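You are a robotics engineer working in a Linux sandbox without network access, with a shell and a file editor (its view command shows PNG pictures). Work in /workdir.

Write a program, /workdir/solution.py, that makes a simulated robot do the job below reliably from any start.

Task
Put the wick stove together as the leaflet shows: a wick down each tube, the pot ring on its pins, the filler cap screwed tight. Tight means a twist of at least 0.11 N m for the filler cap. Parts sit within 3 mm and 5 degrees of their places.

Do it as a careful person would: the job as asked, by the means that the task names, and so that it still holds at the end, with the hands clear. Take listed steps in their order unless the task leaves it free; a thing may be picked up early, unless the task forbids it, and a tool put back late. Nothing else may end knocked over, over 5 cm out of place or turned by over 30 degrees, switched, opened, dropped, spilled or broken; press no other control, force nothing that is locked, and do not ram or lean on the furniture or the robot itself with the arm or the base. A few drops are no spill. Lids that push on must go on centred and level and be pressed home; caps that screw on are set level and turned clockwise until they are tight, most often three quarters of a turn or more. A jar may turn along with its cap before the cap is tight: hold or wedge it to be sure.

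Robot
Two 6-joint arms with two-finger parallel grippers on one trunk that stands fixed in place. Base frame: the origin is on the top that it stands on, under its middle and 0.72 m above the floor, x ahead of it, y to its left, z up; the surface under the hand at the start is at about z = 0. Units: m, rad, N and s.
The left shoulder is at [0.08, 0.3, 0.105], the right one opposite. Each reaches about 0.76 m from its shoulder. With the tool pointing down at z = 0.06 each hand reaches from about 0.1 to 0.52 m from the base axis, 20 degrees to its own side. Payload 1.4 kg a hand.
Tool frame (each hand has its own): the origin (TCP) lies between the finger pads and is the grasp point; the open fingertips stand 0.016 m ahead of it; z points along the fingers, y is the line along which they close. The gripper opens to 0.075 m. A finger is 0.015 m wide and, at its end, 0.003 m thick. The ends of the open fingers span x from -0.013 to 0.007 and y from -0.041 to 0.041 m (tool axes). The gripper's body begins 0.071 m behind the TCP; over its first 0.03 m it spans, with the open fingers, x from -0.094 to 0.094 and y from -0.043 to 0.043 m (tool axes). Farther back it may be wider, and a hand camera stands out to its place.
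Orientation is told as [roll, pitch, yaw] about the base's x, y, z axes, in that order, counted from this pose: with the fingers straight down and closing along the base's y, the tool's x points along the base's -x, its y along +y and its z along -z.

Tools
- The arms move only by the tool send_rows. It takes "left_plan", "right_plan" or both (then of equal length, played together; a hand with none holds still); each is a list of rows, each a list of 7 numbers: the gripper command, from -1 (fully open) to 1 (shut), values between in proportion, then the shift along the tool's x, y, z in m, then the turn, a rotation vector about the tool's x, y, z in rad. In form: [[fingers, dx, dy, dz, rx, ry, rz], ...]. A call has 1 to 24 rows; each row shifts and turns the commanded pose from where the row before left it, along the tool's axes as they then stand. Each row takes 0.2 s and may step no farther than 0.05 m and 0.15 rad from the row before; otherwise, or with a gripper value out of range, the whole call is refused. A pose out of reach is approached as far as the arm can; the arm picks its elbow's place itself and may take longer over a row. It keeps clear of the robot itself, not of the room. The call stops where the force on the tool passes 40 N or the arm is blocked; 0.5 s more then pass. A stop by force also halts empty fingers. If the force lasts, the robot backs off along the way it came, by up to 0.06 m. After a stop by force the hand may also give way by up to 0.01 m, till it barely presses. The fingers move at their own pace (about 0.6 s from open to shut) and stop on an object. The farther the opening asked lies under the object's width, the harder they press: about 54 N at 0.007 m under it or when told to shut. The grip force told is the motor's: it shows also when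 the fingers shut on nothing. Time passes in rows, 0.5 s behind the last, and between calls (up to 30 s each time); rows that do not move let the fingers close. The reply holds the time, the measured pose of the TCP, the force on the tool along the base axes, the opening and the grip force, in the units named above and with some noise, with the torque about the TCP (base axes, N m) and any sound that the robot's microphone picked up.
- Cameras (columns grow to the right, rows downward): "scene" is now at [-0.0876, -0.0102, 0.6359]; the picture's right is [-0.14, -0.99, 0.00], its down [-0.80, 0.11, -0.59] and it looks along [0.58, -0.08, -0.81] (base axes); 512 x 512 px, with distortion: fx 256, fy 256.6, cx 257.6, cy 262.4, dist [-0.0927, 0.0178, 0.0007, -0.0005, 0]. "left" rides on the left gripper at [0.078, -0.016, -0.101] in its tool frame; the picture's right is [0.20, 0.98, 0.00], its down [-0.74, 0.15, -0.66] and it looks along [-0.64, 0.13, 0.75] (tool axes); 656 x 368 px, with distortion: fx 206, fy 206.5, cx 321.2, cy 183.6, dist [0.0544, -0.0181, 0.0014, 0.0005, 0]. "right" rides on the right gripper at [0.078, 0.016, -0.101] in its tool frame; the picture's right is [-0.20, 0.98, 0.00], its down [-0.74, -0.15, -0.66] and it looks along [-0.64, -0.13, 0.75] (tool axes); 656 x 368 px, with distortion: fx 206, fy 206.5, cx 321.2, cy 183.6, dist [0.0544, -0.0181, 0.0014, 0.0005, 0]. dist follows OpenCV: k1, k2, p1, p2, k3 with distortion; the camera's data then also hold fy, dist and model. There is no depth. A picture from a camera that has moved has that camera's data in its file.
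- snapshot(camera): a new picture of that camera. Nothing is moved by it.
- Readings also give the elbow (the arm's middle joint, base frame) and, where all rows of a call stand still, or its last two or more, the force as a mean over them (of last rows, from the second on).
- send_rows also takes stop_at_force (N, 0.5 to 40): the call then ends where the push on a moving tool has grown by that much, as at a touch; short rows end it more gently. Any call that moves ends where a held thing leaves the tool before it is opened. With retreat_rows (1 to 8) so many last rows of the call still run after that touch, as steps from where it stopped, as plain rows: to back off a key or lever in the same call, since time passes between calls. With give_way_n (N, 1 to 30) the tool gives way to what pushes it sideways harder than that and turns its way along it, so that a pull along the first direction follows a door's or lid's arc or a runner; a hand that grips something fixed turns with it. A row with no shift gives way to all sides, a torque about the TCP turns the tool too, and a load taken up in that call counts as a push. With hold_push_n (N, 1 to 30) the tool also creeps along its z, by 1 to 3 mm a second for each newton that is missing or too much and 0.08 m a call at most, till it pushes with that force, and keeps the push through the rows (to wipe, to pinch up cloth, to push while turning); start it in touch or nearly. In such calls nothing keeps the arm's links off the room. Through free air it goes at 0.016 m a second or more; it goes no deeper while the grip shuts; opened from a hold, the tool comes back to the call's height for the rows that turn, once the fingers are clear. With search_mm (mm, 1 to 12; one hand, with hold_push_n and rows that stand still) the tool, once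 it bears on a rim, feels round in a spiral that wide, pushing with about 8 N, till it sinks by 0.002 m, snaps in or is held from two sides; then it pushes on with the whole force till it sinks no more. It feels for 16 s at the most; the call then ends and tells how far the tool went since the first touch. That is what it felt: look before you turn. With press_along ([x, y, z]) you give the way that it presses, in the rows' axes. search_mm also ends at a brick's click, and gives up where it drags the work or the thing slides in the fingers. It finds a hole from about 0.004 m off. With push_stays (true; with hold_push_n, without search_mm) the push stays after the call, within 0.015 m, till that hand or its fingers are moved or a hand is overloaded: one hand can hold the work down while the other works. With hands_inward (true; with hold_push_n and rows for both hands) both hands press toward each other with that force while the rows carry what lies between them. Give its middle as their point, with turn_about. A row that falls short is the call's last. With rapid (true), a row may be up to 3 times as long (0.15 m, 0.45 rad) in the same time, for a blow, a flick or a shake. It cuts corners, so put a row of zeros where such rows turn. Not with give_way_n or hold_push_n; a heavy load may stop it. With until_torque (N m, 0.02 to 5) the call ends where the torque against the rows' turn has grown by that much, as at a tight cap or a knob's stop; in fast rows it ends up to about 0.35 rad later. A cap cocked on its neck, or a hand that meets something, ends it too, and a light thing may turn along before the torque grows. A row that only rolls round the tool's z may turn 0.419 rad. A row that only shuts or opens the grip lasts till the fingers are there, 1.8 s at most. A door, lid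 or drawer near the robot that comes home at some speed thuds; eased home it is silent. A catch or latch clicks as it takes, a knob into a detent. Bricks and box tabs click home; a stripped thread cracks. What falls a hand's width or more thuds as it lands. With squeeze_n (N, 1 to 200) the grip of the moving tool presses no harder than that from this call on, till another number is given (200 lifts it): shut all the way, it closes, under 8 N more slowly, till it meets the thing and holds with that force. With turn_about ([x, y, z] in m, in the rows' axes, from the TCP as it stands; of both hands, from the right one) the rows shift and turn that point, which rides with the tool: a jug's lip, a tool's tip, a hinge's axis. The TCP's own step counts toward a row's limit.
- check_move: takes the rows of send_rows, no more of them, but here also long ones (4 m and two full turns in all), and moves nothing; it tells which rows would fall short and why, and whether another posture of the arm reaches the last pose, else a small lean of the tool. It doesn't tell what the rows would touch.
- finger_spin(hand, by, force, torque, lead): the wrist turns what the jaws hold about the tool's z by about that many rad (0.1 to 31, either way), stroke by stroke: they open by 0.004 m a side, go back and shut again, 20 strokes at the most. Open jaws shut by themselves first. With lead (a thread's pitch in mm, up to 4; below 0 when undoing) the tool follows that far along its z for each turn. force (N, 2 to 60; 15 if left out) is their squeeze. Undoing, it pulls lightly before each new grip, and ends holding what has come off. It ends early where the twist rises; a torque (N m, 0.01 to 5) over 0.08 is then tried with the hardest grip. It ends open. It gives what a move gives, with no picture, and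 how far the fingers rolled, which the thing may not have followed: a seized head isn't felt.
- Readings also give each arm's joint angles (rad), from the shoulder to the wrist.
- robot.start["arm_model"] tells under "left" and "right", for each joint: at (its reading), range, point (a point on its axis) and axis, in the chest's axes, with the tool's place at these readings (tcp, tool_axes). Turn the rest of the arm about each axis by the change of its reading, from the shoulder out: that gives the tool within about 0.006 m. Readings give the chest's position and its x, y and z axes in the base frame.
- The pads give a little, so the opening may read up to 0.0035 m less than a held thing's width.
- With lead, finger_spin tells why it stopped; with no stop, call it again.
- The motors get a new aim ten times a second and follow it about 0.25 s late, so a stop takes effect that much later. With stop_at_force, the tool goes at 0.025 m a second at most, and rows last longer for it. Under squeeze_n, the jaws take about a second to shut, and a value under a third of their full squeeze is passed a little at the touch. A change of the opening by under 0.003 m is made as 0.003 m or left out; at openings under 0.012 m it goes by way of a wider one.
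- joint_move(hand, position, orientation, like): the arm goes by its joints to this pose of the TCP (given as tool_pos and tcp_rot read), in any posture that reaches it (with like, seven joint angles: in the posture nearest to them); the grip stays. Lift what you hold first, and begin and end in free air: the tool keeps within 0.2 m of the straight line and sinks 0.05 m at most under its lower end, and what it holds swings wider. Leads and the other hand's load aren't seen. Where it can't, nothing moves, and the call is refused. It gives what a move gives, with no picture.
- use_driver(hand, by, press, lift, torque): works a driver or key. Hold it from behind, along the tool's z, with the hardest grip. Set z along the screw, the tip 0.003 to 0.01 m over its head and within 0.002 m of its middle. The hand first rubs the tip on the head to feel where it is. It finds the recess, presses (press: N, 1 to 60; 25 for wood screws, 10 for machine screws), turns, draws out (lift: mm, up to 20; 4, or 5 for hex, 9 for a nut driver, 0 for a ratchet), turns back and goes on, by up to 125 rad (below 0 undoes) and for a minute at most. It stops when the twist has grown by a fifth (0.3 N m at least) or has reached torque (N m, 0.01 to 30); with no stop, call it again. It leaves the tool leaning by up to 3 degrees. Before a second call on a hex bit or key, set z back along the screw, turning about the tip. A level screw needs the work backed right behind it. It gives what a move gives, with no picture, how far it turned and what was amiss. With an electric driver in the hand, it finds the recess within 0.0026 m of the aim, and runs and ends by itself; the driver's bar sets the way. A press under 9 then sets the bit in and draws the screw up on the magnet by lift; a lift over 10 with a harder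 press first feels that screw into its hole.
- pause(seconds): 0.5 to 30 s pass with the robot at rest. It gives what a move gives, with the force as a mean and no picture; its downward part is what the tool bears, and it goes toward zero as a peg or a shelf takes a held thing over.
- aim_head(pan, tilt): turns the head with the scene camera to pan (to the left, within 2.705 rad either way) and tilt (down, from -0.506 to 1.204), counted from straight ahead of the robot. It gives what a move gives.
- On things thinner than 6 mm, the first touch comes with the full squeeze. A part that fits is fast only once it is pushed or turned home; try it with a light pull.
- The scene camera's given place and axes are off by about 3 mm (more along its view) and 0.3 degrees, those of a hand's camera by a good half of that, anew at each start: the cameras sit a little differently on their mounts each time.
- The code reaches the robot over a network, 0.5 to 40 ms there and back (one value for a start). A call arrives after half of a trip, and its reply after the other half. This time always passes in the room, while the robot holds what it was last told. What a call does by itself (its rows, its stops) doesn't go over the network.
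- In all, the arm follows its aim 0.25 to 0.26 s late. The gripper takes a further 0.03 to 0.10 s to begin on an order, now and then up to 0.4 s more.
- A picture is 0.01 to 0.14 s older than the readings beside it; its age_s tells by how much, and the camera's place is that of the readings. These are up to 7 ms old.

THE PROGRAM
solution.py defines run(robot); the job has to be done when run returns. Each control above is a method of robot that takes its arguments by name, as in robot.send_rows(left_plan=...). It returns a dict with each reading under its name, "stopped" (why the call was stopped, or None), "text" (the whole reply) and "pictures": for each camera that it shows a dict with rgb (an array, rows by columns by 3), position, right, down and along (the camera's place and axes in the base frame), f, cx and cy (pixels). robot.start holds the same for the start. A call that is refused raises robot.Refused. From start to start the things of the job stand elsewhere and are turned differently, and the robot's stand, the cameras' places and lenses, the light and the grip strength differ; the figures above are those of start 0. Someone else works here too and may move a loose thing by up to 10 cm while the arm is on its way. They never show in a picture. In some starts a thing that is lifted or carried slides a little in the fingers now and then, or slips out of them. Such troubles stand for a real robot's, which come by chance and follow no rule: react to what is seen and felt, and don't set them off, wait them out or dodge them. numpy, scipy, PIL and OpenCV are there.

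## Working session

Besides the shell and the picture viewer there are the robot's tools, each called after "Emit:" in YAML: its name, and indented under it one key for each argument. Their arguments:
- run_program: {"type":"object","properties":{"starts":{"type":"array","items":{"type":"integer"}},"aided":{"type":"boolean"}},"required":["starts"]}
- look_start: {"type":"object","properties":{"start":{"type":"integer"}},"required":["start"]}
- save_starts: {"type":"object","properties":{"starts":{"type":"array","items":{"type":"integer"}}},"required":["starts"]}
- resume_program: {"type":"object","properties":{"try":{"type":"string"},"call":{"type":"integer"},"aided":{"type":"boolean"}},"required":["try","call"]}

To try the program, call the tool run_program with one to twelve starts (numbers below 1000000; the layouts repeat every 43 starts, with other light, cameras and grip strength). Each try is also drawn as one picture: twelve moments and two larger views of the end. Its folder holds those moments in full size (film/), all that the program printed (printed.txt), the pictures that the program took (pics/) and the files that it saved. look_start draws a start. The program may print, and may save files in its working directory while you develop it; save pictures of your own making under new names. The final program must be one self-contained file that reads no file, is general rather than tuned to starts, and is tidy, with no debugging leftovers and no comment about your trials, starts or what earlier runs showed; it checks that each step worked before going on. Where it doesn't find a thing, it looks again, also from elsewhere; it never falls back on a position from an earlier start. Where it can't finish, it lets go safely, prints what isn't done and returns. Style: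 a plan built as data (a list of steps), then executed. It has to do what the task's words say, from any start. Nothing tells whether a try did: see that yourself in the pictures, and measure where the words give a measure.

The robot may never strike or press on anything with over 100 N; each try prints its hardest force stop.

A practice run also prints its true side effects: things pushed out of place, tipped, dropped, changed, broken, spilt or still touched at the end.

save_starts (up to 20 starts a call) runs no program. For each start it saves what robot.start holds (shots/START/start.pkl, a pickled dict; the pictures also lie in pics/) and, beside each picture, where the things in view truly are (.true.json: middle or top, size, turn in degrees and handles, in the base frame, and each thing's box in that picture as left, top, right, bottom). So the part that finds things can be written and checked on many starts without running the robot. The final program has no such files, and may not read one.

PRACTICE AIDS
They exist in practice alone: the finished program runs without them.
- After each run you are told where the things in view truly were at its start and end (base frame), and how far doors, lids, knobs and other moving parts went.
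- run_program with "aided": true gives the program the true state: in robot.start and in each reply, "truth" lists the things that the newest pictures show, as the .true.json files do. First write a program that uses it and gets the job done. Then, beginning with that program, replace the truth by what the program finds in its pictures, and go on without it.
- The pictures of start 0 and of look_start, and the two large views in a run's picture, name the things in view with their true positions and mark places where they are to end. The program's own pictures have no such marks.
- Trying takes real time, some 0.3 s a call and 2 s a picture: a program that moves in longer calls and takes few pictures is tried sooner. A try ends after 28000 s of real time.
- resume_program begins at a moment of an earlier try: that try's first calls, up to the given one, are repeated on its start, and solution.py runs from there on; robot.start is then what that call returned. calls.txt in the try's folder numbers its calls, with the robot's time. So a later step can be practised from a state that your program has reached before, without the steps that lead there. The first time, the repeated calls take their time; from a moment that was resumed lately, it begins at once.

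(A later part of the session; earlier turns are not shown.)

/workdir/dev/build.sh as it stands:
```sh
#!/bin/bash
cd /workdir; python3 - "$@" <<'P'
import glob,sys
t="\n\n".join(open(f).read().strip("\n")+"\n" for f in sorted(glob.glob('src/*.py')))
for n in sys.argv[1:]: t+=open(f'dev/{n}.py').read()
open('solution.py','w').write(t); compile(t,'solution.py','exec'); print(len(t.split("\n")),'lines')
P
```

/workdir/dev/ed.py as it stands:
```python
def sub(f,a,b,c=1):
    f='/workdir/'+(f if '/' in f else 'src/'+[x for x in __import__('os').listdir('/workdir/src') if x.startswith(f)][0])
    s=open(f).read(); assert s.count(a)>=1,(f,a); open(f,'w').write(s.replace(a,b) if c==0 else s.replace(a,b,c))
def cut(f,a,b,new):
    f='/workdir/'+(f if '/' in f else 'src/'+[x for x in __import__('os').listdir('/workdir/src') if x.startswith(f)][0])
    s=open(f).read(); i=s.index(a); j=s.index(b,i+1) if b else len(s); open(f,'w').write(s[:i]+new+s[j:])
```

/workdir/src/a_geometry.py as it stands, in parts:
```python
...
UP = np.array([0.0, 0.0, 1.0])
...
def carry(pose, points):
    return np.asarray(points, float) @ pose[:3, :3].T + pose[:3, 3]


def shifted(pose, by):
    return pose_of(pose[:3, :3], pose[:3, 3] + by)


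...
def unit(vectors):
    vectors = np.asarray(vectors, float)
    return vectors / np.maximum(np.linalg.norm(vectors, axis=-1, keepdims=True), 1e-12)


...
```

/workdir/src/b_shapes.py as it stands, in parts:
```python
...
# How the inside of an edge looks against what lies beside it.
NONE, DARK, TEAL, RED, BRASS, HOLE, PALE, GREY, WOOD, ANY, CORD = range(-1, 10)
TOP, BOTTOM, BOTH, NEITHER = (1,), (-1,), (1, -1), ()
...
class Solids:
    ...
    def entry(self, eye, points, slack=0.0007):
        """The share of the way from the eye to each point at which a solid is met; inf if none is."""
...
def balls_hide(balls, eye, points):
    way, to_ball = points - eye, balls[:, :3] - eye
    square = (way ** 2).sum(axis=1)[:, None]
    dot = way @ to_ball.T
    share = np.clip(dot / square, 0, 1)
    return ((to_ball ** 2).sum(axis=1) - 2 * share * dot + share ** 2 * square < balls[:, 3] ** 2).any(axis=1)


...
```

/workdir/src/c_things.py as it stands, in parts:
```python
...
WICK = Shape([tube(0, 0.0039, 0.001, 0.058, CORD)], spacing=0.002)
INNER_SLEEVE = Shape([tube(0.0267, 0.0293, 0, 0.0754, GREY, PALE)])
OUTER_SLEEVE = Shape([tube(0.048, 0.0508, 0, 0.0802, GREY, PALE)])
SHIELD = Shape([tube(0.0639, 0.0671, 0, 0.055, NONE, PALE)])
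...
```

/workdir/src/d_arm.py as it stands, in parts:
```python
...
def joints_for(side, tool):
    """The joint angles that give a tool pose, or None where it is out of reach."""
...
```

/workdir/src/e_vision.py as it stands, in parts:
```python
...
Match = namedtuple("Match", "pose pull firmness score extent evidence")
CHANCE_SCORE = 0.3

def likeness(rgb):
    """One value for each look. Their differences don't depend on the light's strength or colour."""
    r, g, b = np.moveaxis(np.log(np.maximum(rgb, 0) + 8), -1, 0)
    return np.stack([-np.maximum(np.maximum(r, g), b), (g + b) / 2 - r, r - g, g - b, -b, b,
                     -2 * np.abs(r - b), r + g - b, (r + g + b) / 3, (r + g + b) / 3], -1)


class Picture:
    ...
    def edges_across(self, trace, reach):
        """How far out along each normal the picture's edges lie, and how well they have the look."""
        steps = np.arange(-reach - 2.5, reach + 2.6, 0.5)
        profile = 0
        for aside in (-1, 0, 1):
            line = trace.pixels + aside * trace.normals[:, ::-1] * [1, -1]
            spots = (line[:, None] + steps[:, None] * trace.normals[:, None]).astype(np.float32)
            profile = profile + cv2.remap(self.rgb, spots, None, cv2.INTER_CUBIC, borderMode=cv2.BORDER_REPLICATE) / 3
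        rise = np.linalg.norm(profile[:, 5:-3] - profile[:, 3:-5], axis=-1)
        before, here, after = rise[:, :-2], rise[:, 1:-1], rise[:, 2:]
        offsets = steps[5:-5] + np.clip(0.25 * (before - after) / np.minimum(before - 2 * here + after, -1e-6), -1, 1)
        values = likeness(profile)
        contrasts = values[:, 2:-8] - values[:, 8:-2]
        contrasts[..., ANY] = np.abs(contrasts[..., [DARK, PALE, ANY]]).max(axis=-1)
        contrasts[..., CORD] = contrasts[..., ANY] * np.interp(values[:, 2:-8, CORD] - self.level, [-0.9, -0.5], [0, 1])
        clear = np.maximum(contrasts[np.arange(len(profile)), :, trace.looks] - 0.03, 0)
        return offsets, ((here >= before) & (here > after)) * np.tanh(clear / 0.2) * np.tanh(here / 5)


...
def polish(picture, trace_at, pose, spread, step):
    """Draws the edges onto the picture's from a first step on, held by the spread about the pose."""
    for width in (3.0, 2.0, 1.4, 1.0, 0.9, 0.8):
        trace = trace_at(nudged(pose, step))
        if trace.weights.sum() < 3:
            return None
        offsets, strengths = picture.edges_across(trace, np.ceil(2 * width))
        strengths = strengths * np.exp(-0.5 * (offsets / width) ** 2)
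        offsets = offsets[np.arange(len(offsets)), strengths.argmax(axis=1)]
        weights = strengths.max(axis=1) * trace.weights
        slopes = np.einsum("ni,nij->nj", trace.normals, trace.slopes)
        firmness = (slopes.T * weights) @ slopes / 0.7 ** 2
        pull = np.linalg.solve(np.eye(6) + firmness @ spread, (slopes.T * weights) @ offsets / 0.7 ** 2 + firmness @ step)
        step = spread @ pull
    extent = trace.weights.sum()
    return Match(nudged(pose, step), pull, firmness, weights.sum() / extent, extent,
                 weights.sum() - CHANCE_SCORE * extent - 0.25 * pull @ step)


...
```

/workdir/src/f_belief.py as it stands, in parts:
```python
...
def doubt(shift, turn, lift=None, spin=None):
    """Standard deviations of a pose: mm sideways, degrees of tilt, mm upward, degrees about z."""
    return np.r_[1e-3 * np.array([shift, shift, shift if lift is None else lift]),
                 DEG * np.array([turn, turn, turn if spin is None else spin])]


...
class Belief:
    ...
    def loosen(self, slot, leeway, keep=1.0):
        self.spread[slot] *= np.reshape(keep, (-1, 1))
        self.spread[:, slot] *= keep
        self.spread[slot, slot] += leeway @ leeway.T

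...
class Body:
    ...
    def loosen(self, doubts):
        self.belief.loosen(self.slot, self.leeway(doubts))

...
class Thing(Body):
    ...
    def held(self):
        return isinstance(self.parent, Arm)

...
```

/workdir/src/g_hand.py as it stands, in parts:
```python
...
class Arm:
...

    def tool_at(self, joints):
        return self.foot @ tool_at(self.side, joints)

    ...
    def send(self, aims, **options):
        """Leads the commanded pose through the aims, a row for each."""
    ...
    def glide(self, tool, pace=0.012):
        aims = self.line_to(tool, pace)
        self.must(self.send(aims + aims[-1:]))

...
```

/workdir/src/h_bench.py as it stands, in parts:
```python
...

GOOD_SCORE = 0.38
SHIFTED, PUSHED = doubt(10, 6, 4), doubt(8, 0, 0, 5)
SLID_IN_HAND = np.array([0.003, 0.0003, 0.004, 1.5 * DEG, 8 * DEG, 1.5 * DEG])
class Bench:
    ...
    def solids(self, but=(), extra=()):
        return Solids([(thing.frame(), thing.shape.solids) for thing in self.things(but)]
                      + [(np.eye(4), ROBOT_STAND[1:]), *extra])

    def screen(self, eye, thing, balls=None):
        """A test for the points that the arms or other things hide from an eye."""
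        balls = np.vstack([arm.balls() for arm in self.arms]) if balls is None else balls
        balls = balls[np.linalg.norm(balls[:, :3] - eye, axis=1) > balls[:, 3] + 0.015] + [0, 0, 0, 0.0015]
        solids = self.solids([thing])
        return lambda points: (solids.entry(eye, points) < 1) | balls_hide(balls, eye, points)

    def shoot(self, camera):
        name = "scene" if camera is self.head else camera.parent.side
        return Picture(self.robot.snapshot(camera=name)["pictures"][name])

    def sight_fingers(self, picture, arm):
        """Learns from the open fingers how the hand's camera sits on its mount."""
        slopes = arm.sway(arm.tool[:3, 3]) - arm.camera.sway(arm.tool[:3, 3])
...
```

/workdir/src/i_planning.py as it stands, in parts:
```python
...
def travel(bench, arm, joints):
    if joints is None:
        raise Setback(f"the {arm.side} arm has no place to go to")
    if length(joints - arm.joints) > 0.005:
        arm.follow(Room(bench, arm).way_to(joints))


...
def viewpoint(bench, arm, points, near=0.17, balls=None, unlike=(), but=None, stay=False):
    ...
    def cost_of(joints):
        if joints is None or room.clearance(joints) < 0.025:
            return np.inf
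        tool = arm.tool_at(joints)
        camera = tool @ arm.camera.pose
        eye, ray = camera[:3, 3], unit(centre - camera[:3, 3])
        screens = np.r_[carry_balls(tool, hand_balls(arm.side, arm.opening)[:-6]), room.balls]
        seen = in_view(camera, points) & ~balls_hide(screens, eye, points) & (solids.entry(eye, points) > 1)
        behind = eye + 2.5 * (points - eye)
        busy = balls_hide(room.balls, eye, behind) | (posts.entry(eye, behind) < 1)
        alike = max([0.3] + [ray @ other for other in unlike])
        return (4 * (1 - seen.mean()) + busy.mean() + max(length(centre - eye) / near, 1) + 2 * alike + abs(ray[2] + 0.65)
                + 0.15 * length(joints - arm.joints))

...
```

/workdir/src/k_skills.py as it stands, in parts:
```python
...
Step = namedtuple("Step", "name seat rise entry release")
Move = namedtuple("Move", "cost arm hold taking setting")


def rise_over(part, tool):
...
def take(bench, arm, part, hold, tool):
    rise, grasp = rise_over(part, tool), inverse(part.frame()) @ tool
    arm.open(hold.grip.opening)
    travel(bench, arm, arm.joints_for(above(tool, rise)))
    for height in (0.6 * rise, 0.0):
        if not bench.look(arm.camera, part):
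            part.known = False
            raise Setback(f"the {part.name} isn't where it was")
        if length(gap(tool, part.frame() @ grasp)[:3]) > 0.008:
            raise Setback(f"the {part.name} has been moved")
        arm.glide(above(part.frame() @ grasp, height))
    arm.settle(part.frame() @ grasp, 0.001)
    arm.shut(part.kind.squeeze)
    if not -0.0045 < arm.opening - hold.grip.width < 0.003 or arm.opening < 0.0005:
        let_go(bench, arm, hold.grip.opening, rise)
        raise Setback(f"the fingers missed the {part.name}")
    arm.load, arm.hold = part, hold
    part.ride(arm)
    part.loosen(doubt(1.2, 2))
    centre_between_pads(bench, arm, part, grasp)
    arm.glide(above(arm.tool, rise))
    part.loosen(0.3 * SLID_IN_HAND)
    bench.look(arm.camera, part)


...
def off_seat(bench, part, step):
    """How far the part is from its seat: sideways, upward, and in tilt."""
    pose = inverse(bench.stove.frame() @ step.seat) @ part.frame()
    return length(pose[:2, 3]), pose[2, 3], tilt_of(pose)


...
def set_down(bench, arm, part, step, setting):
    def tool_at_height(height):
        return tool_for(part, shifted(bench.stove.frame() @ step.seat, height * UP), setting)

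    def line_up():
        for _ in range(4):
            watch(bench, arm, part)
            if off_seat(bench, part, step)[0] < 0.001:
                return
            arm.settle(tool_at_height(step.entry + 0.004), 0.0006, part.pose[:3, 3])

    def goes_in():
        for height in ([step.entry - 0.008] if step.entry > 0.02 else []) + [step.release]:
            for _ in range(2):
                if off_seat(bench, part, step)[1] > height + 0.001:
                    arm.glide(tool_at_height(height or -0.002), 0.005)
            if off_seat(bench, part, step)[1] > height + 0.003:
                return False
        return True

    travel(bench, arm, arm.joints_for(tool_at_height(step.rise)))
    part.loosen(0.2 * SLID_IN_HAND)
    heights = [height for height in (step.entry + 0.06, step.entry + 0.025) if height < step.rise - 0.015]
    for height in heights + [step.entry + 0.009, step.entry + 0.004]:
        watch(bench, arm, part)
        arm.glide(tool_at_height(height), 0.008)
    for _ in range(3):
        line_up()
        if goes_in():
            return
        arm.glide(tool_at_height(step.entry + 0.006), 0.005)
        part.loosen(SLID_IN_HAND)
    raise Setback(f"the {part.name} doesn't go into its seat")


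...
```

```bash
cd /workdir && cat dev/aid.py dev/hooks.py dev/ov.py dev/ed.py dev/tr.sh dev/lib.py dev/fake.py; ls runs; ls shots/0 shots/0/pics
```

```text
def _truth_frame(o, shape):
    c = np.array(o['centre']); t = o['tilt'] * DEG
    if o['name'] == 'pot ring': return pose_of(rot_z((o['yaw'] + 90) * DEG), c - [0, 0.009, 0.012])
    out = np.array([np.sign(c[0] - 0.33), 0, 0.]); ax = rot(np.cross(UP, out) * t)
    return pose_of(ax, c - ax @ shape.middle)


def survey(bench):
    T = {o['name']: o for o in bench.robot.start['truth']}
    c = np.array(T['stove tank']['centre']) + [0, 0.021, 0]; c[2] = 0.015
    bench.stove.put(None, pose_of(None, c), doubt(0.3, 0.01, 0.1, 0.2)); bench.board.put(None, pose_of(None, c - STOVE_ON_BOARD), doubt(1, 0.01, 0.1, 0.2))
    bench.stove.known = bench.board.known = True
    raise_hands(bench)
    learn_arms(bench)
    for cam in ('left', 'right', 'scene'):
        T.update({o['name']: o for o in bench.robot.snapshot(camera=cam)['truth']})
    for i, p in enumerate(bench.parts):
        p.known = True
        if p.name == 'wick': p.put(bench.board, bench.board.frame() @ pose_of(None, WICK_HOLES[i]), doubt(0.6, 1, 0.3, 0))
        elif p.name in T: p.put(None, _truth_frame(T[p.name], p.shape), doubt(1.5, 1 if T[p.name]['tilt'] == 0 else 5))
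        else: print('no truth for', p.name); p.put(None, pose_of(None, [0.25, -0.3, 0.015]), doubt(1, 0))


# ------------------------------------------------------------------ dev hooks
import pickle as _pk, time as _time, traceback as _tb
np.set_printoptions(precision=4, suppress=True, linewidth=220)
_LOG = []
_OUT = []
_print = print
def print(*a, loud=True):
    line = f"[{_P.n} t={_P.t:.0f}] " + " ".join(map(str, a))
    _OUT.append(line)
    if loud: _print(line)
def _note(*a): print(*a, loud=False)
def _mm(d): return f"{(np.asarray(d[:3])*1000).round(1)} {(np.asarray(d[3:])/DEG).round(1)}"
class _P:
    n = 0; t = 0; truth = None; last = None; bench = None
    def __init__(s, robot): s.robot = robot; s.start = robot.start; s.Refused = robot.Refused; _P.truth = robot.start.get("truth")
    def __getattr__(s, name):
        def call(**k):
            _P.n += 1
            r = getattr(s.robot, name)(**k)
            _P.t = r.get("time", _P.t)
            if r.get("truth"): _P.truth = r["truth"]
            if name != "snapshot":
                _P.last = r
                hs = [h for h in SIDES if h + "_plan" in k or k.get("hand") == h]
                for h in hs:
                    _note(f"   {name} {h} rows={len(k.get(h+'_plan',()))} p={np.array(r[h+'_tool_pos'])} F={r[h+'_force']} T={r[h+'_wrist_torque']} w={r[h+'_gripper_width']} g={r[h+'_gripper_force']}",
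                          {a: b for a, b in k.items() if 'plan' not in a} or "", r["stopped"] or "", [l for l in r["text"].split("\n") if not l.startswith(("time", "left_", "right_", "chest", "head", "left joints", "right joints"))] or "")
            return r
        return call
_sight = Bench.sight
def _sight_logged(bench, picture, camera, thing, *a, **k):
    before = thing.frame(); cam0 = camera.frame(); _FITS.clear()
    res = _sight(bench, picture, camera, thing, *a, **k)
    rel = gap(inverse(cam0) @ before, inverse(camera.frame()) @ thing.frame())
    who = "scene" if camera is bench.head else camera.parent.side
    _note(f"      see {who} {thing.name}: {res} " + " ".join(f"{m.score:.2f}/{m.extent:.0f}" for m in _FITS[:4] if m) + f" moved {length(rel[:3])*1000:.1f}mm {length(rel[3:])/DEG:.1f}deg")
    if _P.truth and res and thing.kind:
        m = thing.middle() - (thing.frame()[:3, :3] @ [0, 0.009, 0] if thing.name == "pot ring" else 0)
        os = [o for o in _P.truth if thing.name in o["name"]]; tank = [o for o in _P.truth if o["name"] == "stove tank"]
        if os:
            o = min(os, key=lambda o: length(m - o["centre"])); off = carry(bench.stove.frame(), [0, -0.021, 0.096]) - tank[0]["centre"] if tank else 0
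            _OUT[-1] += f" | err {((m - o['centre'] - off) * 1000).round(1)} tilt {tilt_of(thing.frame())/DEG:.0f}/{o['tilt']} z {o['foot_top_z']}"
    _LOG.append(dict(n=_P.n, who=who, cam=camera.frame(), name=thing.name, frame=thing.frame(), before=camera.frame() @ inverse(cam0) @ before, res=res,
                     all=[(t.name, t.frame()) for t in bench.things()], balls=np.vstack([a.balls() for a in bench.arms]).astype(np.float32), truth=_P.truth))
    return res
Bench.sight = _sight_logged
_FITS = []
_fit = fit
def fit(*a, **k):
    m = _fit(*a, **k); _FITS.append(m); return m
def _traced(name):
    f = globals()[name]
    def g(*a, **k):
        _note(f"> {name}", *[getattr(x, "name", getattr(x, "side", "")) for x in a]); t = _time.process_time()
        try: return f(*a, **k)
        finally: _note(f"< {name} cpu {_time.process_time()-t:.1f}s")
    globals()[name] = g
for _n in "take set_down let_go post_watch seat_part learn_arms survey screw_cap".split():
    if _n in globals(): _traced(_n)
_off = off_seat
def off_seat(bench, part, step):
    r = _off(bench, part, step); _note(f"      off_seat {part.name}: side {r[0]*1000:.1f} up {r[1]*1000:.1f} tilt {r[2]/DEG:.1f}"); return r
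_init = Bench.__init__
def _init2(s, robot): _init(s, robot); _P.bench = s
Bench.__init__ = _init2
_run = run
def run(robot):
    try:
        _run(_P(robot))
    except BaseException:
        print(_tb.format_exc())
    finally:
        b = _P.bench
        for a in b.arms: _note(a.side, "errors", _mm(a.errors[:6]), (a.errors[6:12] / DEG).round(2), "cam", a.camera.pose[:3, 3])
        for t in b.things(): _note(t.name, _mm(gap(b.stove.frame(), t.frame())))
        print("finished; cpu", round(_time.process_time()))
        _pk.dump(_LOG, open("log.pkl", "wb")); open("trace.txt", "w").write("\n".join(_OUT))
"""ov.py RUN name n1 n2 ... : overlays of logged sightings (cyan before, magenta after). name '*' = all sighted in that picture"""
from lib import *
import os
def shape_of(name): return {'stove':STOVE,'board':BOARD}.get(name) or KINDS[name].shape
def load_pic(run,n,who=None):
    calls=[l.split() for l in open(run+'/calls.txt')]; snaps=[int(c[0]) for c in calls if c[3]=='snapshot']
    files=sorted([f for f in glob.glob(run+'/pics/*.json') if 'true' not in f and not os.path.basename(f).startswith('000')],key=lambda f:int(os.path.basename(f).split('_')[0]))
    f=files[snaps.index(n+OFFSET(run))-len(snaps)]
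    j=json.load(open(f)); j['rgb']=np.array(Image.open(f[:-4]+'png').convert('RGB')); return j
def OFFSET(run): return int(os.environ.get('OFF',0))
def runs(r): return glob.glob(f'/workdir/runs/{r}*')[0]
def hides_of(l):
    eye=l['cam'][:3,3]; b=l['balls']; b=b[np.linalg.norm(b[:,:3]-eye,axis=1)>b[:,3]+0.015]+[0,0,0,0.0015]
    S=Solids([(f,shape_of(n).solids) for n,f in l['all'] if not (n==l['name'] and np.abs(f-l['frame']).max()<1e-9)]+[(np.eye(4),ROBOT_STAND[1:])])
    return lambda P:(S.entry(eye,P)<1)|balls_hide(b,eye,P)
if __name__=='__main__':
    run=runs(sys.argv[1]); L=pickle.load(open(run+'/log.pkl','rb')); name=sys.argv[2]; ims=[]
    size=int(os.environ.get('S',110)); ns=list(map(int,sys.argv[3:])); out=int(os.environ.get('O',440)); raw=os.environ.get('RAW')
    for n in ns:
        ls=[l for l in L if l['n']==n and (name=='*' or name in l['name'])]
        if not ls: print('none at',n); continue
        shot=load_pic(run,n,ls[0]['who']); pic=Picture(shot); im=None
        uvs=[[pic.trace(l['cam'],shape_of(l['name']),l[k],hides_of(l)).pixels for l in ls] for k in ('before','frame')]
        a,b=(np.vstack(u) for u in uvs)
        crop=around(b if len(b) else np.array([[328,184.]]),size,shot['rgb'].shape) if size<368 else None; sc=out/size if crop else 1.5
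        if raw: ims.append(label(draw(shot['rgb'],[],sc,crop),n))
        im=draw(shot['rgb'],a,sc,crop,(0,255,255)); im=draw(shot['rgb'],b,sc,crop,im=im); ims.append(label(im,f"{n} {ls[0]['who']} {ls[-1]['res']}"))
    tile(ims,min(len(ims),int(os.environ.get('C',3))))
def sub(f,a,b,c=1):
    f='/workdir/'+(f if '/' in f else 'src/'+[x for x in __import__('os').listdir('/workdir/src') if x.startswith(f)][0])
    s=open(f).read(); assert s.count(a)>=1,(f,a); open(f,'w').write(s.replace(a,b) if c==0 else s.replace(a,b,c))
def cut(f,a,b,new):
    f='/workdir/'+(f if '/' in f else 'src/'+[x for x in __import__('os').listdir('/workdir/src') if x.startswith(f)][0])
    s=open(f).read(); i=s.index(a); j=s.index(b,i+1) if b else len(s); open(f,'w').write(s[:i]+new+s[j:])
#!/bin/bash
# tr.sh RUN FROM TO [pattern to drop]
awk -v a=$2 -v b=$3 '{n=substr($1,2)+0; if(n>=a && n<=b) print}' /workdir/runs/$1*/trace.txt | grep -vE "${4:-board|see .* stove|^\S+ \S+ <}" | sed -E 's/ +/ /g; s/send_rows //; s/ T=\[[^]]*\]//' | cut -c1-${W:-190}
import glob,sys,pickle,json,time
for f in sorted(glob.glob('/workdir/src/*.py')): exec(compile(open(f).read(),f,'exec'))
from PIL import Image
np.set_printoptions(precision=4,suppress=True,linewidth=220)
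def draw(rgb,uv,scale=2,crop=None,col=(255,0,255),im=None):
    x0,y0,x1,y1=crop or (0,0,rgb.shape[1],rgb.shape[0])
    if im is None: im=cv2.resize(np.ascontiguousarray(rgb[y0:y1,x0:x1]),None,fx=scale,fy=scale,interpolation=cv2.INTER_CUBIC)
    for p in uv:
        u=(np.asarray(p)-[x0,y0]+0.5)*scale-0.5
        if np.abs(u).max()<1e4: cv2.circle(im,(int(round(u[0])),int(round(u[1]))),1,col,-1)
    return im
def label(im,t): cv2.putText(im,str(t),(3,14),0,0.5,(255,255,0),1); return im
def tile(ims,cols,out='/workdir/view/a.png'):
    h=max(i.shape[0] for i in ims);w=max(i.shape[1] for i in ims); W=np.zeros((h*((len(ims)+cols-1)//cols),w*cols,3),np.uint8)
    for k,i in enumerate(ims): W[(k//cols)*h:(k//cols)*h+i.shape[0],(k%cols)*w:(k%cols)*w+i.shape[1]]=i
    Image.fromarray(W).save(out)
def mm(d): return f"{(d[:3]*1000).round(1)} {(d[3:]/DEG).round(2)}"
def around(uv,size,shape):
    c=(np.nanmin(uv,0)+np.nanmax(uv,0))/2; x=int(np.clip(c[0]-size/2,0,shape[1]-size)); y=int(np.clip(c[1]-size/2,0,shape[0]-size)); return (x,y,x+size,y+size)
from lib import *
SHN={'waxed wick':'wick'}
def truth_frame(o,shape,lying_far=True):
    c=np.array(o['centre']); t=o['tilt']*DEG
    if o['name']=='pot ring': return pose_of(rot_z((o['yaw']+90)*DEG),c-[0,0.009,0.012])
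    out=np.array([np.sign(c[0]-0.33),0,0.]); ax=rot(np.cross(UP,out)*t)
    return pose_of(ax,c-ax@shape.middle)
class Fake:
    def __init__(s,k):
        s.start=pickle.load(open(f'shots/{k}/start.pkl','rb')); s.r=dict(s.start); s.n=0; s.rows=0
        s.truth=json.load(open(f'shots/{k}/pics/000_scene.true.json'))['things']
        for c in SIDES: s.truth+=[o for o in json.load(open(f'shots/{k}/pics/000_{c}.true.json'))['things'] if o['name'] not in [t['name'] for t in s.truth]]
        s.T={h:pose_of(Rotation.from_euler('xyz',s.start[h+'_tcp_rot']).as_matrix()@TOOL_DOWN,s.start[h+'_tool_pos']) for h in SIDES}
    def send_rows(s,left_plan=None,right_plan=None,**k):
        h='left' if left_plan else 'right'; s.n+=1
        for r in left_plan or right_plan:
            assert length(r[1:4])<=0.05 and length(r[4:])<=0.15,r
            s.T[h]=s.T[h]@pose_of(rot(r[4:]),r[1:4]); s.rows+=1
        T=s.T[h]; q=joints_for(h,T); s.r[h+'_tool_pos']=T[:3,3]; s.r[h+'_tcp_rot']=Rotation.from_matrix(T[:3,:3]@TOOL_DOWN).as_euler('xyz'); s.r[h+'_joint angles']=np.insert(q,2,0)
        s.r[h+'_gripper_width']=(1-r[0])/2*0.075 if r[0]<1 else s.width; s.r['stopped']=None; return dict(s.r)
def setup(k):
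    robot=Fake(k); bench=Bench(robot); T={o['name']:o for o in robot.truth}
    c=np.array(T['stove tank']['centre'])+[0,0.021,0]; c[2]=0.015
    bench.stove.put(None,pose_of(None,c),doubt(1,0)); bench.board.put(None,pose_of(None,c-STOVE_ON_BOARD),doubt(1,0)); bench.stove.known=bench.board.known=True
    for i,p in enumerate(bench.parts):
        p.known=True
        if p.name=='wick': p.put(bench.board,bench.board.frame()@pose_of(None,WICK_HOLES[i]),doubt(1,0))
        elif p.name in T: p.put(None,truth_frame(T[p.name],p.shape),doubt(1,0))
        else: p.put(None,pose_of(None,[0.25,-0.3-0.06*(p.name=='filler cap'),0.015]),doubt(1,0))
    return robot,bench
def desc(arm,tool):
    z=tool[:3,2]; return f"lean {np.arccos(-z[2])/DEG:.0f} q {arm.joints_for(tool).round(2)}"
if __name__=='__main__':
  for k in map(int,sys.argv[1:]):
    robot,bench=setup(k); used=set()
    for step in PLAN:
        part=next(p for p in bench.parts if p.name==step.name and p not in used); used.add(part); t=time.time()
        m=best_move(bench,part,step)
        if m.arm:
            room=Room(bench,m.arm,[part],NO_BALLS); cl=lambda tool,hs:[round(room.clearance(m.arm.joints_for(above(tool,h)),m.hold.grip.opening)*1000) for h in hs]
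            print(k,step.name,f'{m.cost:.2f}',m.arm.side,'| take',desc(m.arm,m.taking),cl(m.taking,(0,0.045)),'| set',desc(m.arm,m.setting),cl(m.setting,np.linspace(0,step.rise-step.release,3)),f'{time.time()-t:.1f}s')
        else: print(k,step.name,'NONE',part.frame()[:3,3],part.frame()[:3,2],f'{time.time()-t:.1f}s')
        part.put(bench.stove,bench.stove.frame()@step.seat,doubt(1,1))
002_start1
005_start1
006_start4
007_start4
008_start4
009_start3
009_start5
009_start7
010_start3
011_start3
012_start3
013_start3
014_start3
015_start3
shots/0:
pics
start.pkl

shots/0/pics:
000_left.json
000_left.png
000_left.true.json
000_right.json
000_right.png
000_right.true.json
000_scene.json
000_scene.png
000_scene.true.json
```

```bash
cd /workdir && ls runs/015_start3 runs/015_start3/film | head -40; ls view pics; cat shots/0/pics/000_scene.true.json | head -c 3000
```

```text
runs/015_start3:
calls.txt
film
film.png
log.pkl
pics
printed.txt
solution.py
trace.txt

runs/015_start3/film:
00_0s.png
01_14s.png
02_26s.png
03_46s.png
04_61s.png
05_72s.png
06_84s.png
07_95s.png
08_107s.png
09_128s.png
10_143s.png
11_154s.png
pics:

view:
a.png
b.png
{"time_s": 0.0, "things": [{"name": "waxed wick", "centre": [0.3, 0.145, 0.044], "size": [0.008, 0.008, 0.058], "yaw": -90.0, "tilt": 0, "foot_top_z": [0.015, 0.073], "box": [176, 275, 181, 283]}, {"name": "waxed wick", "centre": [0.34, 0.145, 0.044], "size": [0.008, 0.008, 0.058], "yaw": -90.0, "tilt": 0, "foot_top_z": [0.015, 0.073]}, {"name": "waxed wick", "centre": [0.38, 0.145, 0.044], "size": [0.008, 0.008, 0.058], "yaw": -90.0, "tilt": 0, "foot_top_z": [0.015, 0.073]}, {"name": "waxed wick", "centre": [0.3, 0.105, 0.044], "size": [0.008, 0.008, 0.058], "yaw": -90.0, "tilt": 0, "foot_top_z": [0.015, 0.073], "box": [190, 273, 196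, 281]}, {"name": "waxed wick", "centre": [0.34, 0.105, 0.044], "size": [0.008, 0.008, 0.058], "yaw": -90.0, "tilt": 0, "foot_top_z": [0.015, 0.073]}, {"name": "waxed wick", "centre": [0.38, 0.105, 0.044], "size": [0.008, 0.008, 0.058], "yaw": -90.0, "tilt": 0, "foot_top_z": [0.015, 0.073]}, {"name": "inner sleeve", "centre": [0.595, 0.071, 0.029], "size": [0.059, 0.059, 0.075], "yaw": -94.0, "tilt": 90, "foot_top_z": [-0.006, 0.064], "box": [196, 195, 215, 223]}, {"name": "outer sleeve", "centre": [0.231, 0.229, 0.055], "size": [0.102, 0.102, 0.08], "yaw": -112.0, "tilt": 0, "foot_top_z": [0.015, 0.095], "box": [117, 280, 169, 332]}, {"name": "wind shield", "centre": [0.485, 0.269, 0.043], "size": [0.134, 0.134, 0.055], "yaw": 60.0, "tilt": 0, "foot_top_z": [0.015, 0.07], "box": [118, 214, 167, 259]}, {"name": "flame spreader", "centre": [0.224, -0.451, 0.028], "size": [0.062, 0.062, 0.025], "yaw": -84.0, "tilt": 0, "foot_top_z": [0.015, 0.04]}, {"name": "pot ring", "centre": [0.42, -0.386, 0.039], "size": [0.182, 0.175, 0.024], "yaw": -90.0, "tilt": 0, "foot_top_z": [0.027, 0.051], "box": [322, 212, 373, 254]}, {"name": "filler cap", "centre": [0.295, -0.421, 0.024], "size": [0.031, 0.03, 0.017], "yaw": -40.0, "tilt": 0, "foot_top_z": [0.015, 0.032]}, {"name": "wick stove leaflet", "centre": [0.628, -0.34, 0.133], "size": [0.42, 0.193, 0.265], "yaw": -90.0, "tilt": 0, "foot_top_z": [0.0, 0.265], "box": [258, 118, 391, 222]}, {"name": "stove tank", "centre": [0.315, -0.091, 0.111], "size": [0.245, 0.204, 0.192], "yaw": -90.0, "tilt": 0, "foot_top_z": [0.015, 0.207], "box": [216, 204, 308, 305]}, {"name": "wick board", "centre": [0.36, -0.08, 0.022], "size": [0.88, 0.33, 0.043], "yaw": -90.0, "tilt": 0, "foot_top_z": [0.0, 0.043], "box": [99, 213, 416, 332]}]}
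```

View /workdir/start0/pics/000_scene.png

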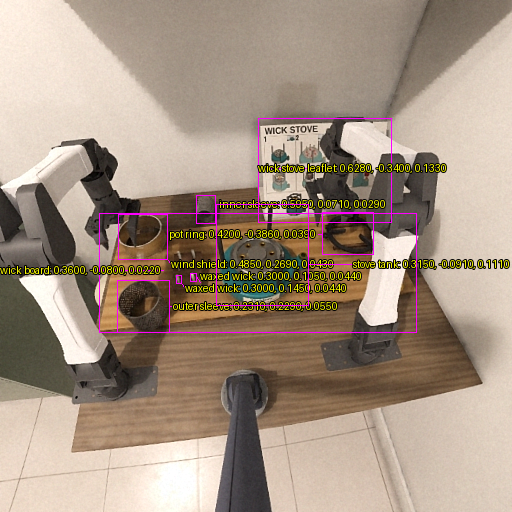

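```bash
cd /workdir && cat > dev/t.py <<'E'
from ed import *
sub('h_','''        solids = self.solids([thing])
        return lambda points: (solids.entry(eye, points) < 1) | balls_hide(balls, eye, points)
''','''        solids = self.solids([thing])

        def hides(points):
            hidden = (solids.entry(eye, points) < 1) | balls_hide(balls, eye, points)
            if thing.held():
                hidden |= np.linalg.norm(points - thing.parent.pinch(), axis=1) < SHADE_OF_FINGERS
            return hidden
        return hides
''')
sub('h_','GOOD_SCORE = 0.38','GOOD_SCORE, SHADE_OF_FINGERS = 0.38, 0.012')
sub('g_','''    def tool_at(self, joints):''','''    def pinch(self):
        return carry(self.tool, self.hold.grip.ahead * UP)

    def tool_at(self, joints):''')
sub('e_','CHANCE_SCORE = 0.3','CHANCE_SCORE, EDGE_NOISE = 0.3, 1.0')
sub('e_','0.7 ** 2','EDGE_NOISE ** 2',0)
sub('i_','alike = max([0.3] + [ray @ other for other in unlike])','alike = max([0.3] + [unit(ray * [1, 1, 0]) @ unit(other * [1, 1, 0]) for other in unlike])')
sub('k_','part.loosen(doubt(1.2, 2))','part.loosen(doubt(1, 1))')
sub('k_','part.loosen(0.3 * SLID_IN_HAND)','part.loosen(0.15 * SLID_IN_HAND)')
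sub('k_','part.loosen(0.2 * SLID_IN_HAND)','part.loosen(0.1 * SLID_IN_HAND)')
cut('k_','    def goes_in():','    travel(bench, arm, arm.joints_for(tool_at_height(step.rise)))','''    def goes_in():
        for height in ([step.entry - 0.008] if step.entry > 0.02 else []) + [step.release]:
            for _ in range(2):
                if off_seat(bench, part, step)[1] > height + 0.001:
                    arm.glide(tool_at_height(height or -0.002), 0.005)
            if off_seat(bench, part, step)[1] > height + 0.003:
                return off_seat(bench, part, step)[1] < step.entry - GUIDING_DEPTH
        return True

''')
cut('k_','''        line_up()
        if goes_in():''','''        part.loosen(SLID_IN_HAND)''','''        line_up()
        free = arm.aim
        if goes_in():
            return
        arm.send([shifted(free, 0.003 * UP)] * 3)
''')
sub('k_','''Move = namedtuple("Move", "cost arm hold taking setting")
''','''Move = namedtuple("Move", "cost arm hold taking setting")
GUIDING_DEPTH = 0.018
''')
E
cd dev && python3 t.py && cd .. && dev/build.sh aid hooks
```

```text
1470 lines
```

Emit:
run_program:
  starts: [3]
  aided: true

```text
start 3: the program ran to its end; ended at 270 s after 198 calls; force stops 0; side effects: ks inner is still touched; picture: runs/016_start3/film.png
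truly, at the start (base frame, m): waxed wick middle [0.3, 0.195, 0.044], turned -90.0 degrees; waxed wick middle [0.34, 0.195, 0.044], turned -90.0 degrees; waxed wick middle [0.38, 0.195, 0.044], turned -90.0 degrees; waxed wick middle [0.3, 0.155, 0.044], turned -90.0 degrees; waxed wick middle [0.34, 0.155, 0.044], turned -90.0 degrees; waxed wick middle [0.38, 0.155, 0.044], turned -90.0 degrees; inner sleeve middle [0.522, 0.166, 0.053], turned -168.0 degrees; outer sleeve middle [0.203, 0.351, 0.055], turned 36.0 degrees; wind shield middle [0.452, 0.345, 0.043], turned -105.0 degrees; flame spreader middle [0.204, -0.363, 0.028], turned 59.0 degrees; pot ring middle [0.42, -0.336, 0.039], turned -90.0 degrees; filler cap middle [0.295, -0.246, 0.024], turned -96.0 degrees; wick stove leaflet middle [0.628, -0.29, 0.133], turned -90.0 degrees; stove tank middle [0.315, -0.041, 0.111], turned -90.0 degrees; wick board middle [0.36, -0.03, 0.022], turned -90.0 degrees
truly, at the end (base frame, m): waxed wick middle [0.348, -0.001, 0.094], turned -79.0 degrees; waxed wick middle [0.281, 0.0, 0.094], turned -103.0 degrees; waxed wick middle [0.315, -0.059, 0.094], turned -150.0 degrees; waxed wick middle [0.315, 0.02, 0.094], turned -150.0 degrees; waxed wick middle [0.281, -0.039, 0.094], turned -163.0 degrees; waxed wick middle [0.348, -0.039, 0.094], turned -105.0 degrees; inner sleeve middle [0.316, -0.02, 0.172], turned 157.0 degrees; outer sleeve middle [0.203, 0.351, 0.055], turned 36.0 degrees; wind shield middle [0.452, 0.345, 0.043], turned -105.0 degrees; flame spreader middle [0.204, -0.363, 0.028], turned 59.0 degrees; pot ring middle [0.42, -0.336, 0.039], turned -90.0 degrees; filler cap middle [0.295, -0.246, 0.024], turned -96.0 degrees; stove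 tank middle [0.315, -0.04, 0.111], turned -90.0 degrees; wick board middle [0.36, -0.03, 0.022], turned -90.0 degrees; wick stove leaflet middle [0.628, -0.29, 0.133], turned -90.0 degrees
[198 t=270] setback: the inner sleeve isn't to be seen in the hand
[198 t=270] finished; cpu 34
```

```bash
cd /workdir && grep -E "off_seat|seat_part" runs/016_start3/trace.txt | sed -E 's/ +/ /g' | cut -c1-90 | head -90 | paste - - | head -50; dev/tr.sh 016 176 200
```

```text
[24 t=47] > seat_part wick wick	[44 t=72] off_seat wick: side 0.2 up 44.5 tilt 0.5
[44 t=72] off_seat wick: side 0.2 up 44.5 tilt 0.5	[45 t=74] off_seat wick: side 0.6 up 33.1 tilt 0.3
[45 t=74] off_seat wick: side 0.6 up 33.1 tilt 0.3	[45 t=74] off_seat wick: side 0.6 up 33.1 tilt 0.3
[46 t=76] off_seat wick: side 1.1 up 9.2 tilt 0.3	[47 t=77] off_seat wick: side 0.7 up 9.1 tilt 0.3
[51 t=80] off_seat wick: side 0.2 up -0.0 tilt 0.4	[51 t=80] < seat_part cpu 4.4s
[51 t=80] > seat_part wick wick	[71 t=109] off_seat wick: side 0.4 up 43.8 tilt 0.5
[71 t=109] off_seat wick: side 0.4 up 43.8 tilt 0.5	[72 t=111] off_seat wick: side 1.1 up 33.7 tilt 0.3
[72 t=111] off_seat wick: side 1.1 up 33.7 tilt 0.3	[72 t=111] off_seat wick: side 1.1 up 33.7 tilt 0.3
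[73 t=113] off_seat wick: side 1.5 up 8.2 tilt 0.5	[73 t=113] off_seat wick: side 1.5 up 8.2 tilt 0.5
[77 t=116] off_seat wick: side 0.5 up 0.4 tilt 0.8	[77 t=116] < seat_part cpu 5.1s
[77 t=116] > seat_part wick wick	[96 t=141] off_seat wick: side 0.5 up 43.8 tilt 0.3
[96 t=141] off_seat wick: side 0.5 up 43.8 tilt 0.3	[97 t=143] off_seat wick: side 0.4 up 31.3 tilt 0.6
[97 t=143] off_seat wick: side 0.4 up 31.3 tilt 0.6	[97 t=143] off_seat wick: side 0.4 up 31.3 tilt 0.6
[98 t=145] off_seat wick: side 0.2 up 6.8 tilt 0.1	[98 t=145] off_seat wick: side 0.2 up 6.8 tilt 0.1
[102 t=148] off_seat wick: side 0.1 up 0.4 tilt 0.4	[102 t=148] < seat_part cpu 4.5s
[102 t=148] > seat_part wick wick	[121 t=172] off_seat wick: side 0.5 up 45.5 tilt 0.2
[121 t=172] off_seat wick: side 0.5 up 45.5 tilt 0.2	[122 t=174] off_seat wick: side 0.7 up 31.6 tilt 0.4
[122 t=174] off_seat wick: side 0.7 up 31.6 tilt 0.4	[122 t=174] off_seat wick: side 0.7 up 31.6 tilt 0.4
[123 t=176] off_seat wick: side 1.0 up 10.5 tilt 0.3	[124 t=177] off_seat wick: side 0.8 up 10.1 tilt 0.3
[128 t=180] off_seat wick: side 0.3 up 0.2 tilt 0.6	[128 t=180] < seat_part cpu 4.3s
[128 t=180] > seat_part wick wick	[151 t=210] off_seat wick: side 0.6 up 45.6 tilt 0.3
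[151 t=210] off_seat wick: side 0.6 up 45.6 tilt 0.3	[152 t=212] off_seat wick: side 1.3 up 31.1 tilt 0.2
[152 t=212] off_seat wick: side 1.3 up 31.1 tilt 0.2	[152 t=212] off_seat wick: side 1.3 up 31.1 tilt 0.2
[153 t=214] off_seat wick: side 0.9 up 9.2 tilt 0.3	[154 t=215] off_seat wick: side 0.9 up 9.3 tilt 0.3
[158 t=218] off_seat wick: side 0.1 up -0.0 tilt 0.1	[158 t=218] < seat_part cpu 4.2s
[158 t=218] > seat_part wick wick	[178 t=243] off_seat wick: side 0.8 up 44.7 tilt 0.2
[178 t=243] off_seat wick: side 0.8 up 44.7 tilt 0.2	[179 t=245] off_seat wick: side 0.5 up 33.8 tilt 0.4
[179 t=245] off_seat wick: side 0.5 up 33.8 tilt 0.4	[179 t=245] off_seat wick: side 0.5 up 33.8 tilt 0.4
[180 t=247] off_seat wick: side 0.7 up 9.0 tilt 0.3	[180 t=247] off_seat wick: side 0.7 up 9.0 tilt 0.3
[184 t=250] off_seat wick: side 0.2 up -0.8 tilt 0.2	[184 t=250] < seat_part cpu 4.1s
[184 t=250] > seat_part inner sleeve inner sleeve	[198 t=270] < seat_part cpu 2.3s
[176 t=243] left rows=3 p=[ 0.3462 -0.0365 0.1684] F=[1.3, -1.7, 0.9] w=0.0068 g=46.0 
[177 t=243] see left wick: True 0.80/36 0.71/30 moved 0.1mm 0.0deg | err [-0.4 0.8 1.2] tilt 0/0 z [0.109, 0.167]
[178 t=243] see right wick: True 0.83/39 moved 0.1mm 0.0deg | err [-0.4 0.8 1.2] tilt 0/0 z [0.109, 0.167]
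[178 t=243] off_seat wick: side 0.8 up 44.7 tilt 0.2
[178 t=243] off_seat wick: side 0.8 up 44.7 tilt 0.2
[179 t=245] left rows=5 p=[ 0.3452 -0.0363 0.1572] F=[0.5, -0.7, -0.2] w=0.0068 g=46.5 
[179 t=245] off_seat wick: side 0.5 up 33.8 tilt 0.4
[179 t=245] off_seat wick: side 0.5 up 33.8 tilt 0.4
[179 t=245] off_seat wick: side 0.5 up 33.8 tilt 0.4
[180 t=247] left rows=8 p=[ 0.3452 -0.036 0.1323] F=[-0.7, 1.0, -1.5] w=0.0068 g=45.9 
[180 t=247] off_seat wick: side 0.7 up 9.0 tilt 0.3
[180 t=247] off_seat wick: side 0.7 up 9.0 tilt 0.3
[180 t=247] > let_go left 
[181 t=248] left rows=2 p=[ 0.3449 -0.0365 0.133 ] F=[-1.1, 0.6, -0.3] w=0.0198 g=0.0 
[182 t=250] left rows=6 p=[ 0.3455 -0.036 0.1801] F=[-1.5, 0.3, -0.7] w=0.0198 g=0.1 
[183 t=250] see left wick: True 0.87/17 0.78/18 moved 0.1mm 0.1deg | err [0.7 0.6 0.4] tilt 0/0 z [0.065, 0.123]
[184 t=250] see right wick: True 0.74/19 0.76/19 moved 0.7mm 0.1deg | err [ 0.5 0.6 -0.3] tilt 0/0 z [0.065, 0.123]
[184 t=250] off_seat wick: side 0.2 up -0.8 tilt 0.2
[184 t=250] > seat_part inner sleeve inner sleeve
[184 t=250] > post_watch left inner sleeve inner sleeve 
[185 t=253] right rows=5 p=[ 0.2998 -0.1589 0.1316] F=[1.1, 0.2, 0.5] w=0.075 g=0.0 
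[185 t=253] > take left inner sleeve 
[186 t=254] left rows=2 p=[ 0.345 -0.0359 0.1802] F=[0.6, -0.7, 1.4] w=0.0746 g=0.1 
[187 t=258] left rows=15 p=[0.5213 0.1655 0.1335] F=[-2.5, 0.8, -1.9] w=0.0746 g=0.1 
[188 t=258] see left inner sleeve: True 0.66/141 0.68/140 moved 2.2mm 0.9deg | err [ 1. 2.1 -0. ] tilt 1/0 z [0.015, 0.09]
[189 t=260] left rows=4 p=[0.5191 0.1669 0.1062] F=[1.2, 0.1, 0.1] w=0.0746 g=0.0 
[190 t=260] see left inner sleeve: True 0.53/145 0.55/145 moved 1.1mm 0.2deg | err [0.6 2.2 0.2] tilt 1/0 z [0.015, 0.09]
[191 t=261] left rows=4 p=[0.5204 0.1675 0.0868] F=[0.8, -0.9, 0.7] w=0.0746 g=0.0 
[192 t=262] left rows=3 p=[0.5198 0.1674 0.084 ] F=[0.6, 0.1, 0.9] w=0.0746 g=0.1 
[193 t=264] left rows=4 p=[0.52 0.1672 0.0804] F=[2.3, -0.7, -0.2] w=0.0576 g=21.9 {'squeeze_n': 25} 
[194 t=266] left rows=6 p=[0.519 0.1678 0.126 ] F=[-1.3, -0.2, -2.6] w=0.0576 g=21.9 
[195 t=266] see left inner sleeve: True 0.45/128 0.45/128 moved 0.8mm 0.5deg | err [-0.2 1.7 1.4] tilt 0/1 z [0.06, 0.136]
[195 t=266] > set_down left inner sleeve inner sleeve 
[196 t=270] left rows=15 p=[ 0.3127 -0.0167 0.2017] F=[1.3, -1.3, 0.3] w=0.0576 g=22.1 
[197 t=270] see left inner sleeve: False 0.29/128 0.30/127 moved 0.0mm 0.0deg
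[198 t=270] see right inner sleeve: False 0.11/63 moved 0.0mm 0.0deg
[198 t=270] setback: the inner sleeve isn't to be seen in the hand
[198 t=270] left errors [-2.8 -4.4 -0.3] [ 0.2 -0.5 0. ] [-0.09 0.53 -0.43 0.36 0.12 -4.79] cam [ 0.0801 -0.0163 -0.1014]
[198 t=270] right errors [-3.1 -4. 0.5] [-0.2 -1.1 -0. ] [-0.01 0.48 0.3 -0.38 0.94 6.63] cam [ 0.0754 0.0171 -0.1003]
[198 t=270] stove [0. 0. 0.] [0. 0. 0.]
[198 t=270] wick [33.6 19.5 50. ] [ 0. -0.4 -0. ]
[198 t=270] wick [-0.3 39.4 50.5] [-0.8 0.2 -0. ]
[198 t=270] wick [-33.7 19.6 50.4] [ 0. -0.4 0. ]
[198 t=270] wick [-34. -19.3 50.1] [-0.3 -0.5 -0. ]
[198 t=270] wick [ -0.1 -38.9 50. ] [-0.1 -0.1 -0. ]
[198 t=270] wick [ 33.6 -19.5 49.3] [-0.2 -0.1 0. ]
[198 t=270] inner sleeve [ 0.5 0.2 120.4] [ 0.1 0.6 -35.6]
[198 t=270] flame spreader [-110.8 -342.1 0.7] [ 0. 0. -0.]
[198 t=270] wind shield [137.2 365.9 0.6] [ 0. 0. -0.]
[198 t=270] outer sleeve [-111.8 371.9 -0. ] [ 0. 0. -0.]
[198 t=270] pot ring [ 105.2 -324.1 12.1] [ 0. 0. -0.]
[198 t=270] filler cap [ -19.8 -225.1 0.6] [ 0. 0. -0.]
[198 t=270] finished; cpu 34
```

```bash
cd /workdir/dev && RAW=1 C=4 O=360 S=200 python3 ov.py 016 inner 190 195 197 198
```

```text
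(no output)
```

View /workdir/view/a.png

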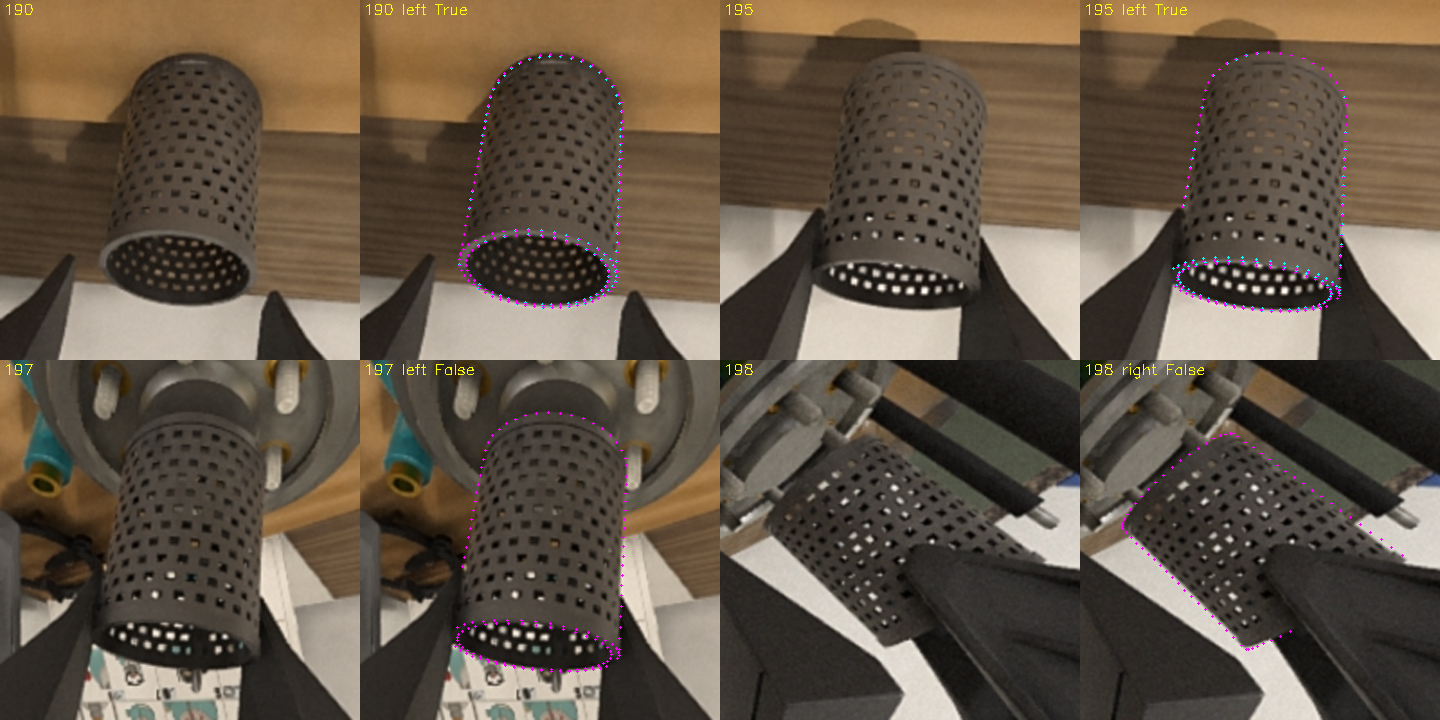

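```bash
cd /workdir && cat > dev/t.py <<'E'
from ed import *
sub('b_','NONE, DARK, TEAL, RED, BRASS, HOLE, PALE, GREY, WOOD, ANY, CORD = range(-1, 10)','NONE, DARK, TEAL, RED, BRASS, HOLE, PALE, GREY, WOOD, ANY, CORD, STEEL = range(-1, 11)')
sub('e_','(r + g + b) / 3, (r + g + b) / 3], -1)','*[(r + g + b) / 3] * 3], -1)')
sub('e_','''        clear = np.maximum(''','''        contrasts[..., STEEL] = np.maximum(contrasts[..., ANY], contrasts[..., GREY])
        clear = np.maximum(''')
sub('c_','0.0754, GREY, PALE','0.0754, STEEL, PALE')
sub('c_','0.0802, GREY, PALE','0.0802, STEEL, PALE')
E
cd dev && python3 t.py && cd .. && echo "
PLAN = PLAN[6:11]
" > dev/skip.py && dev/build.sh aid skip hooks
```

```text
1474 lines
```

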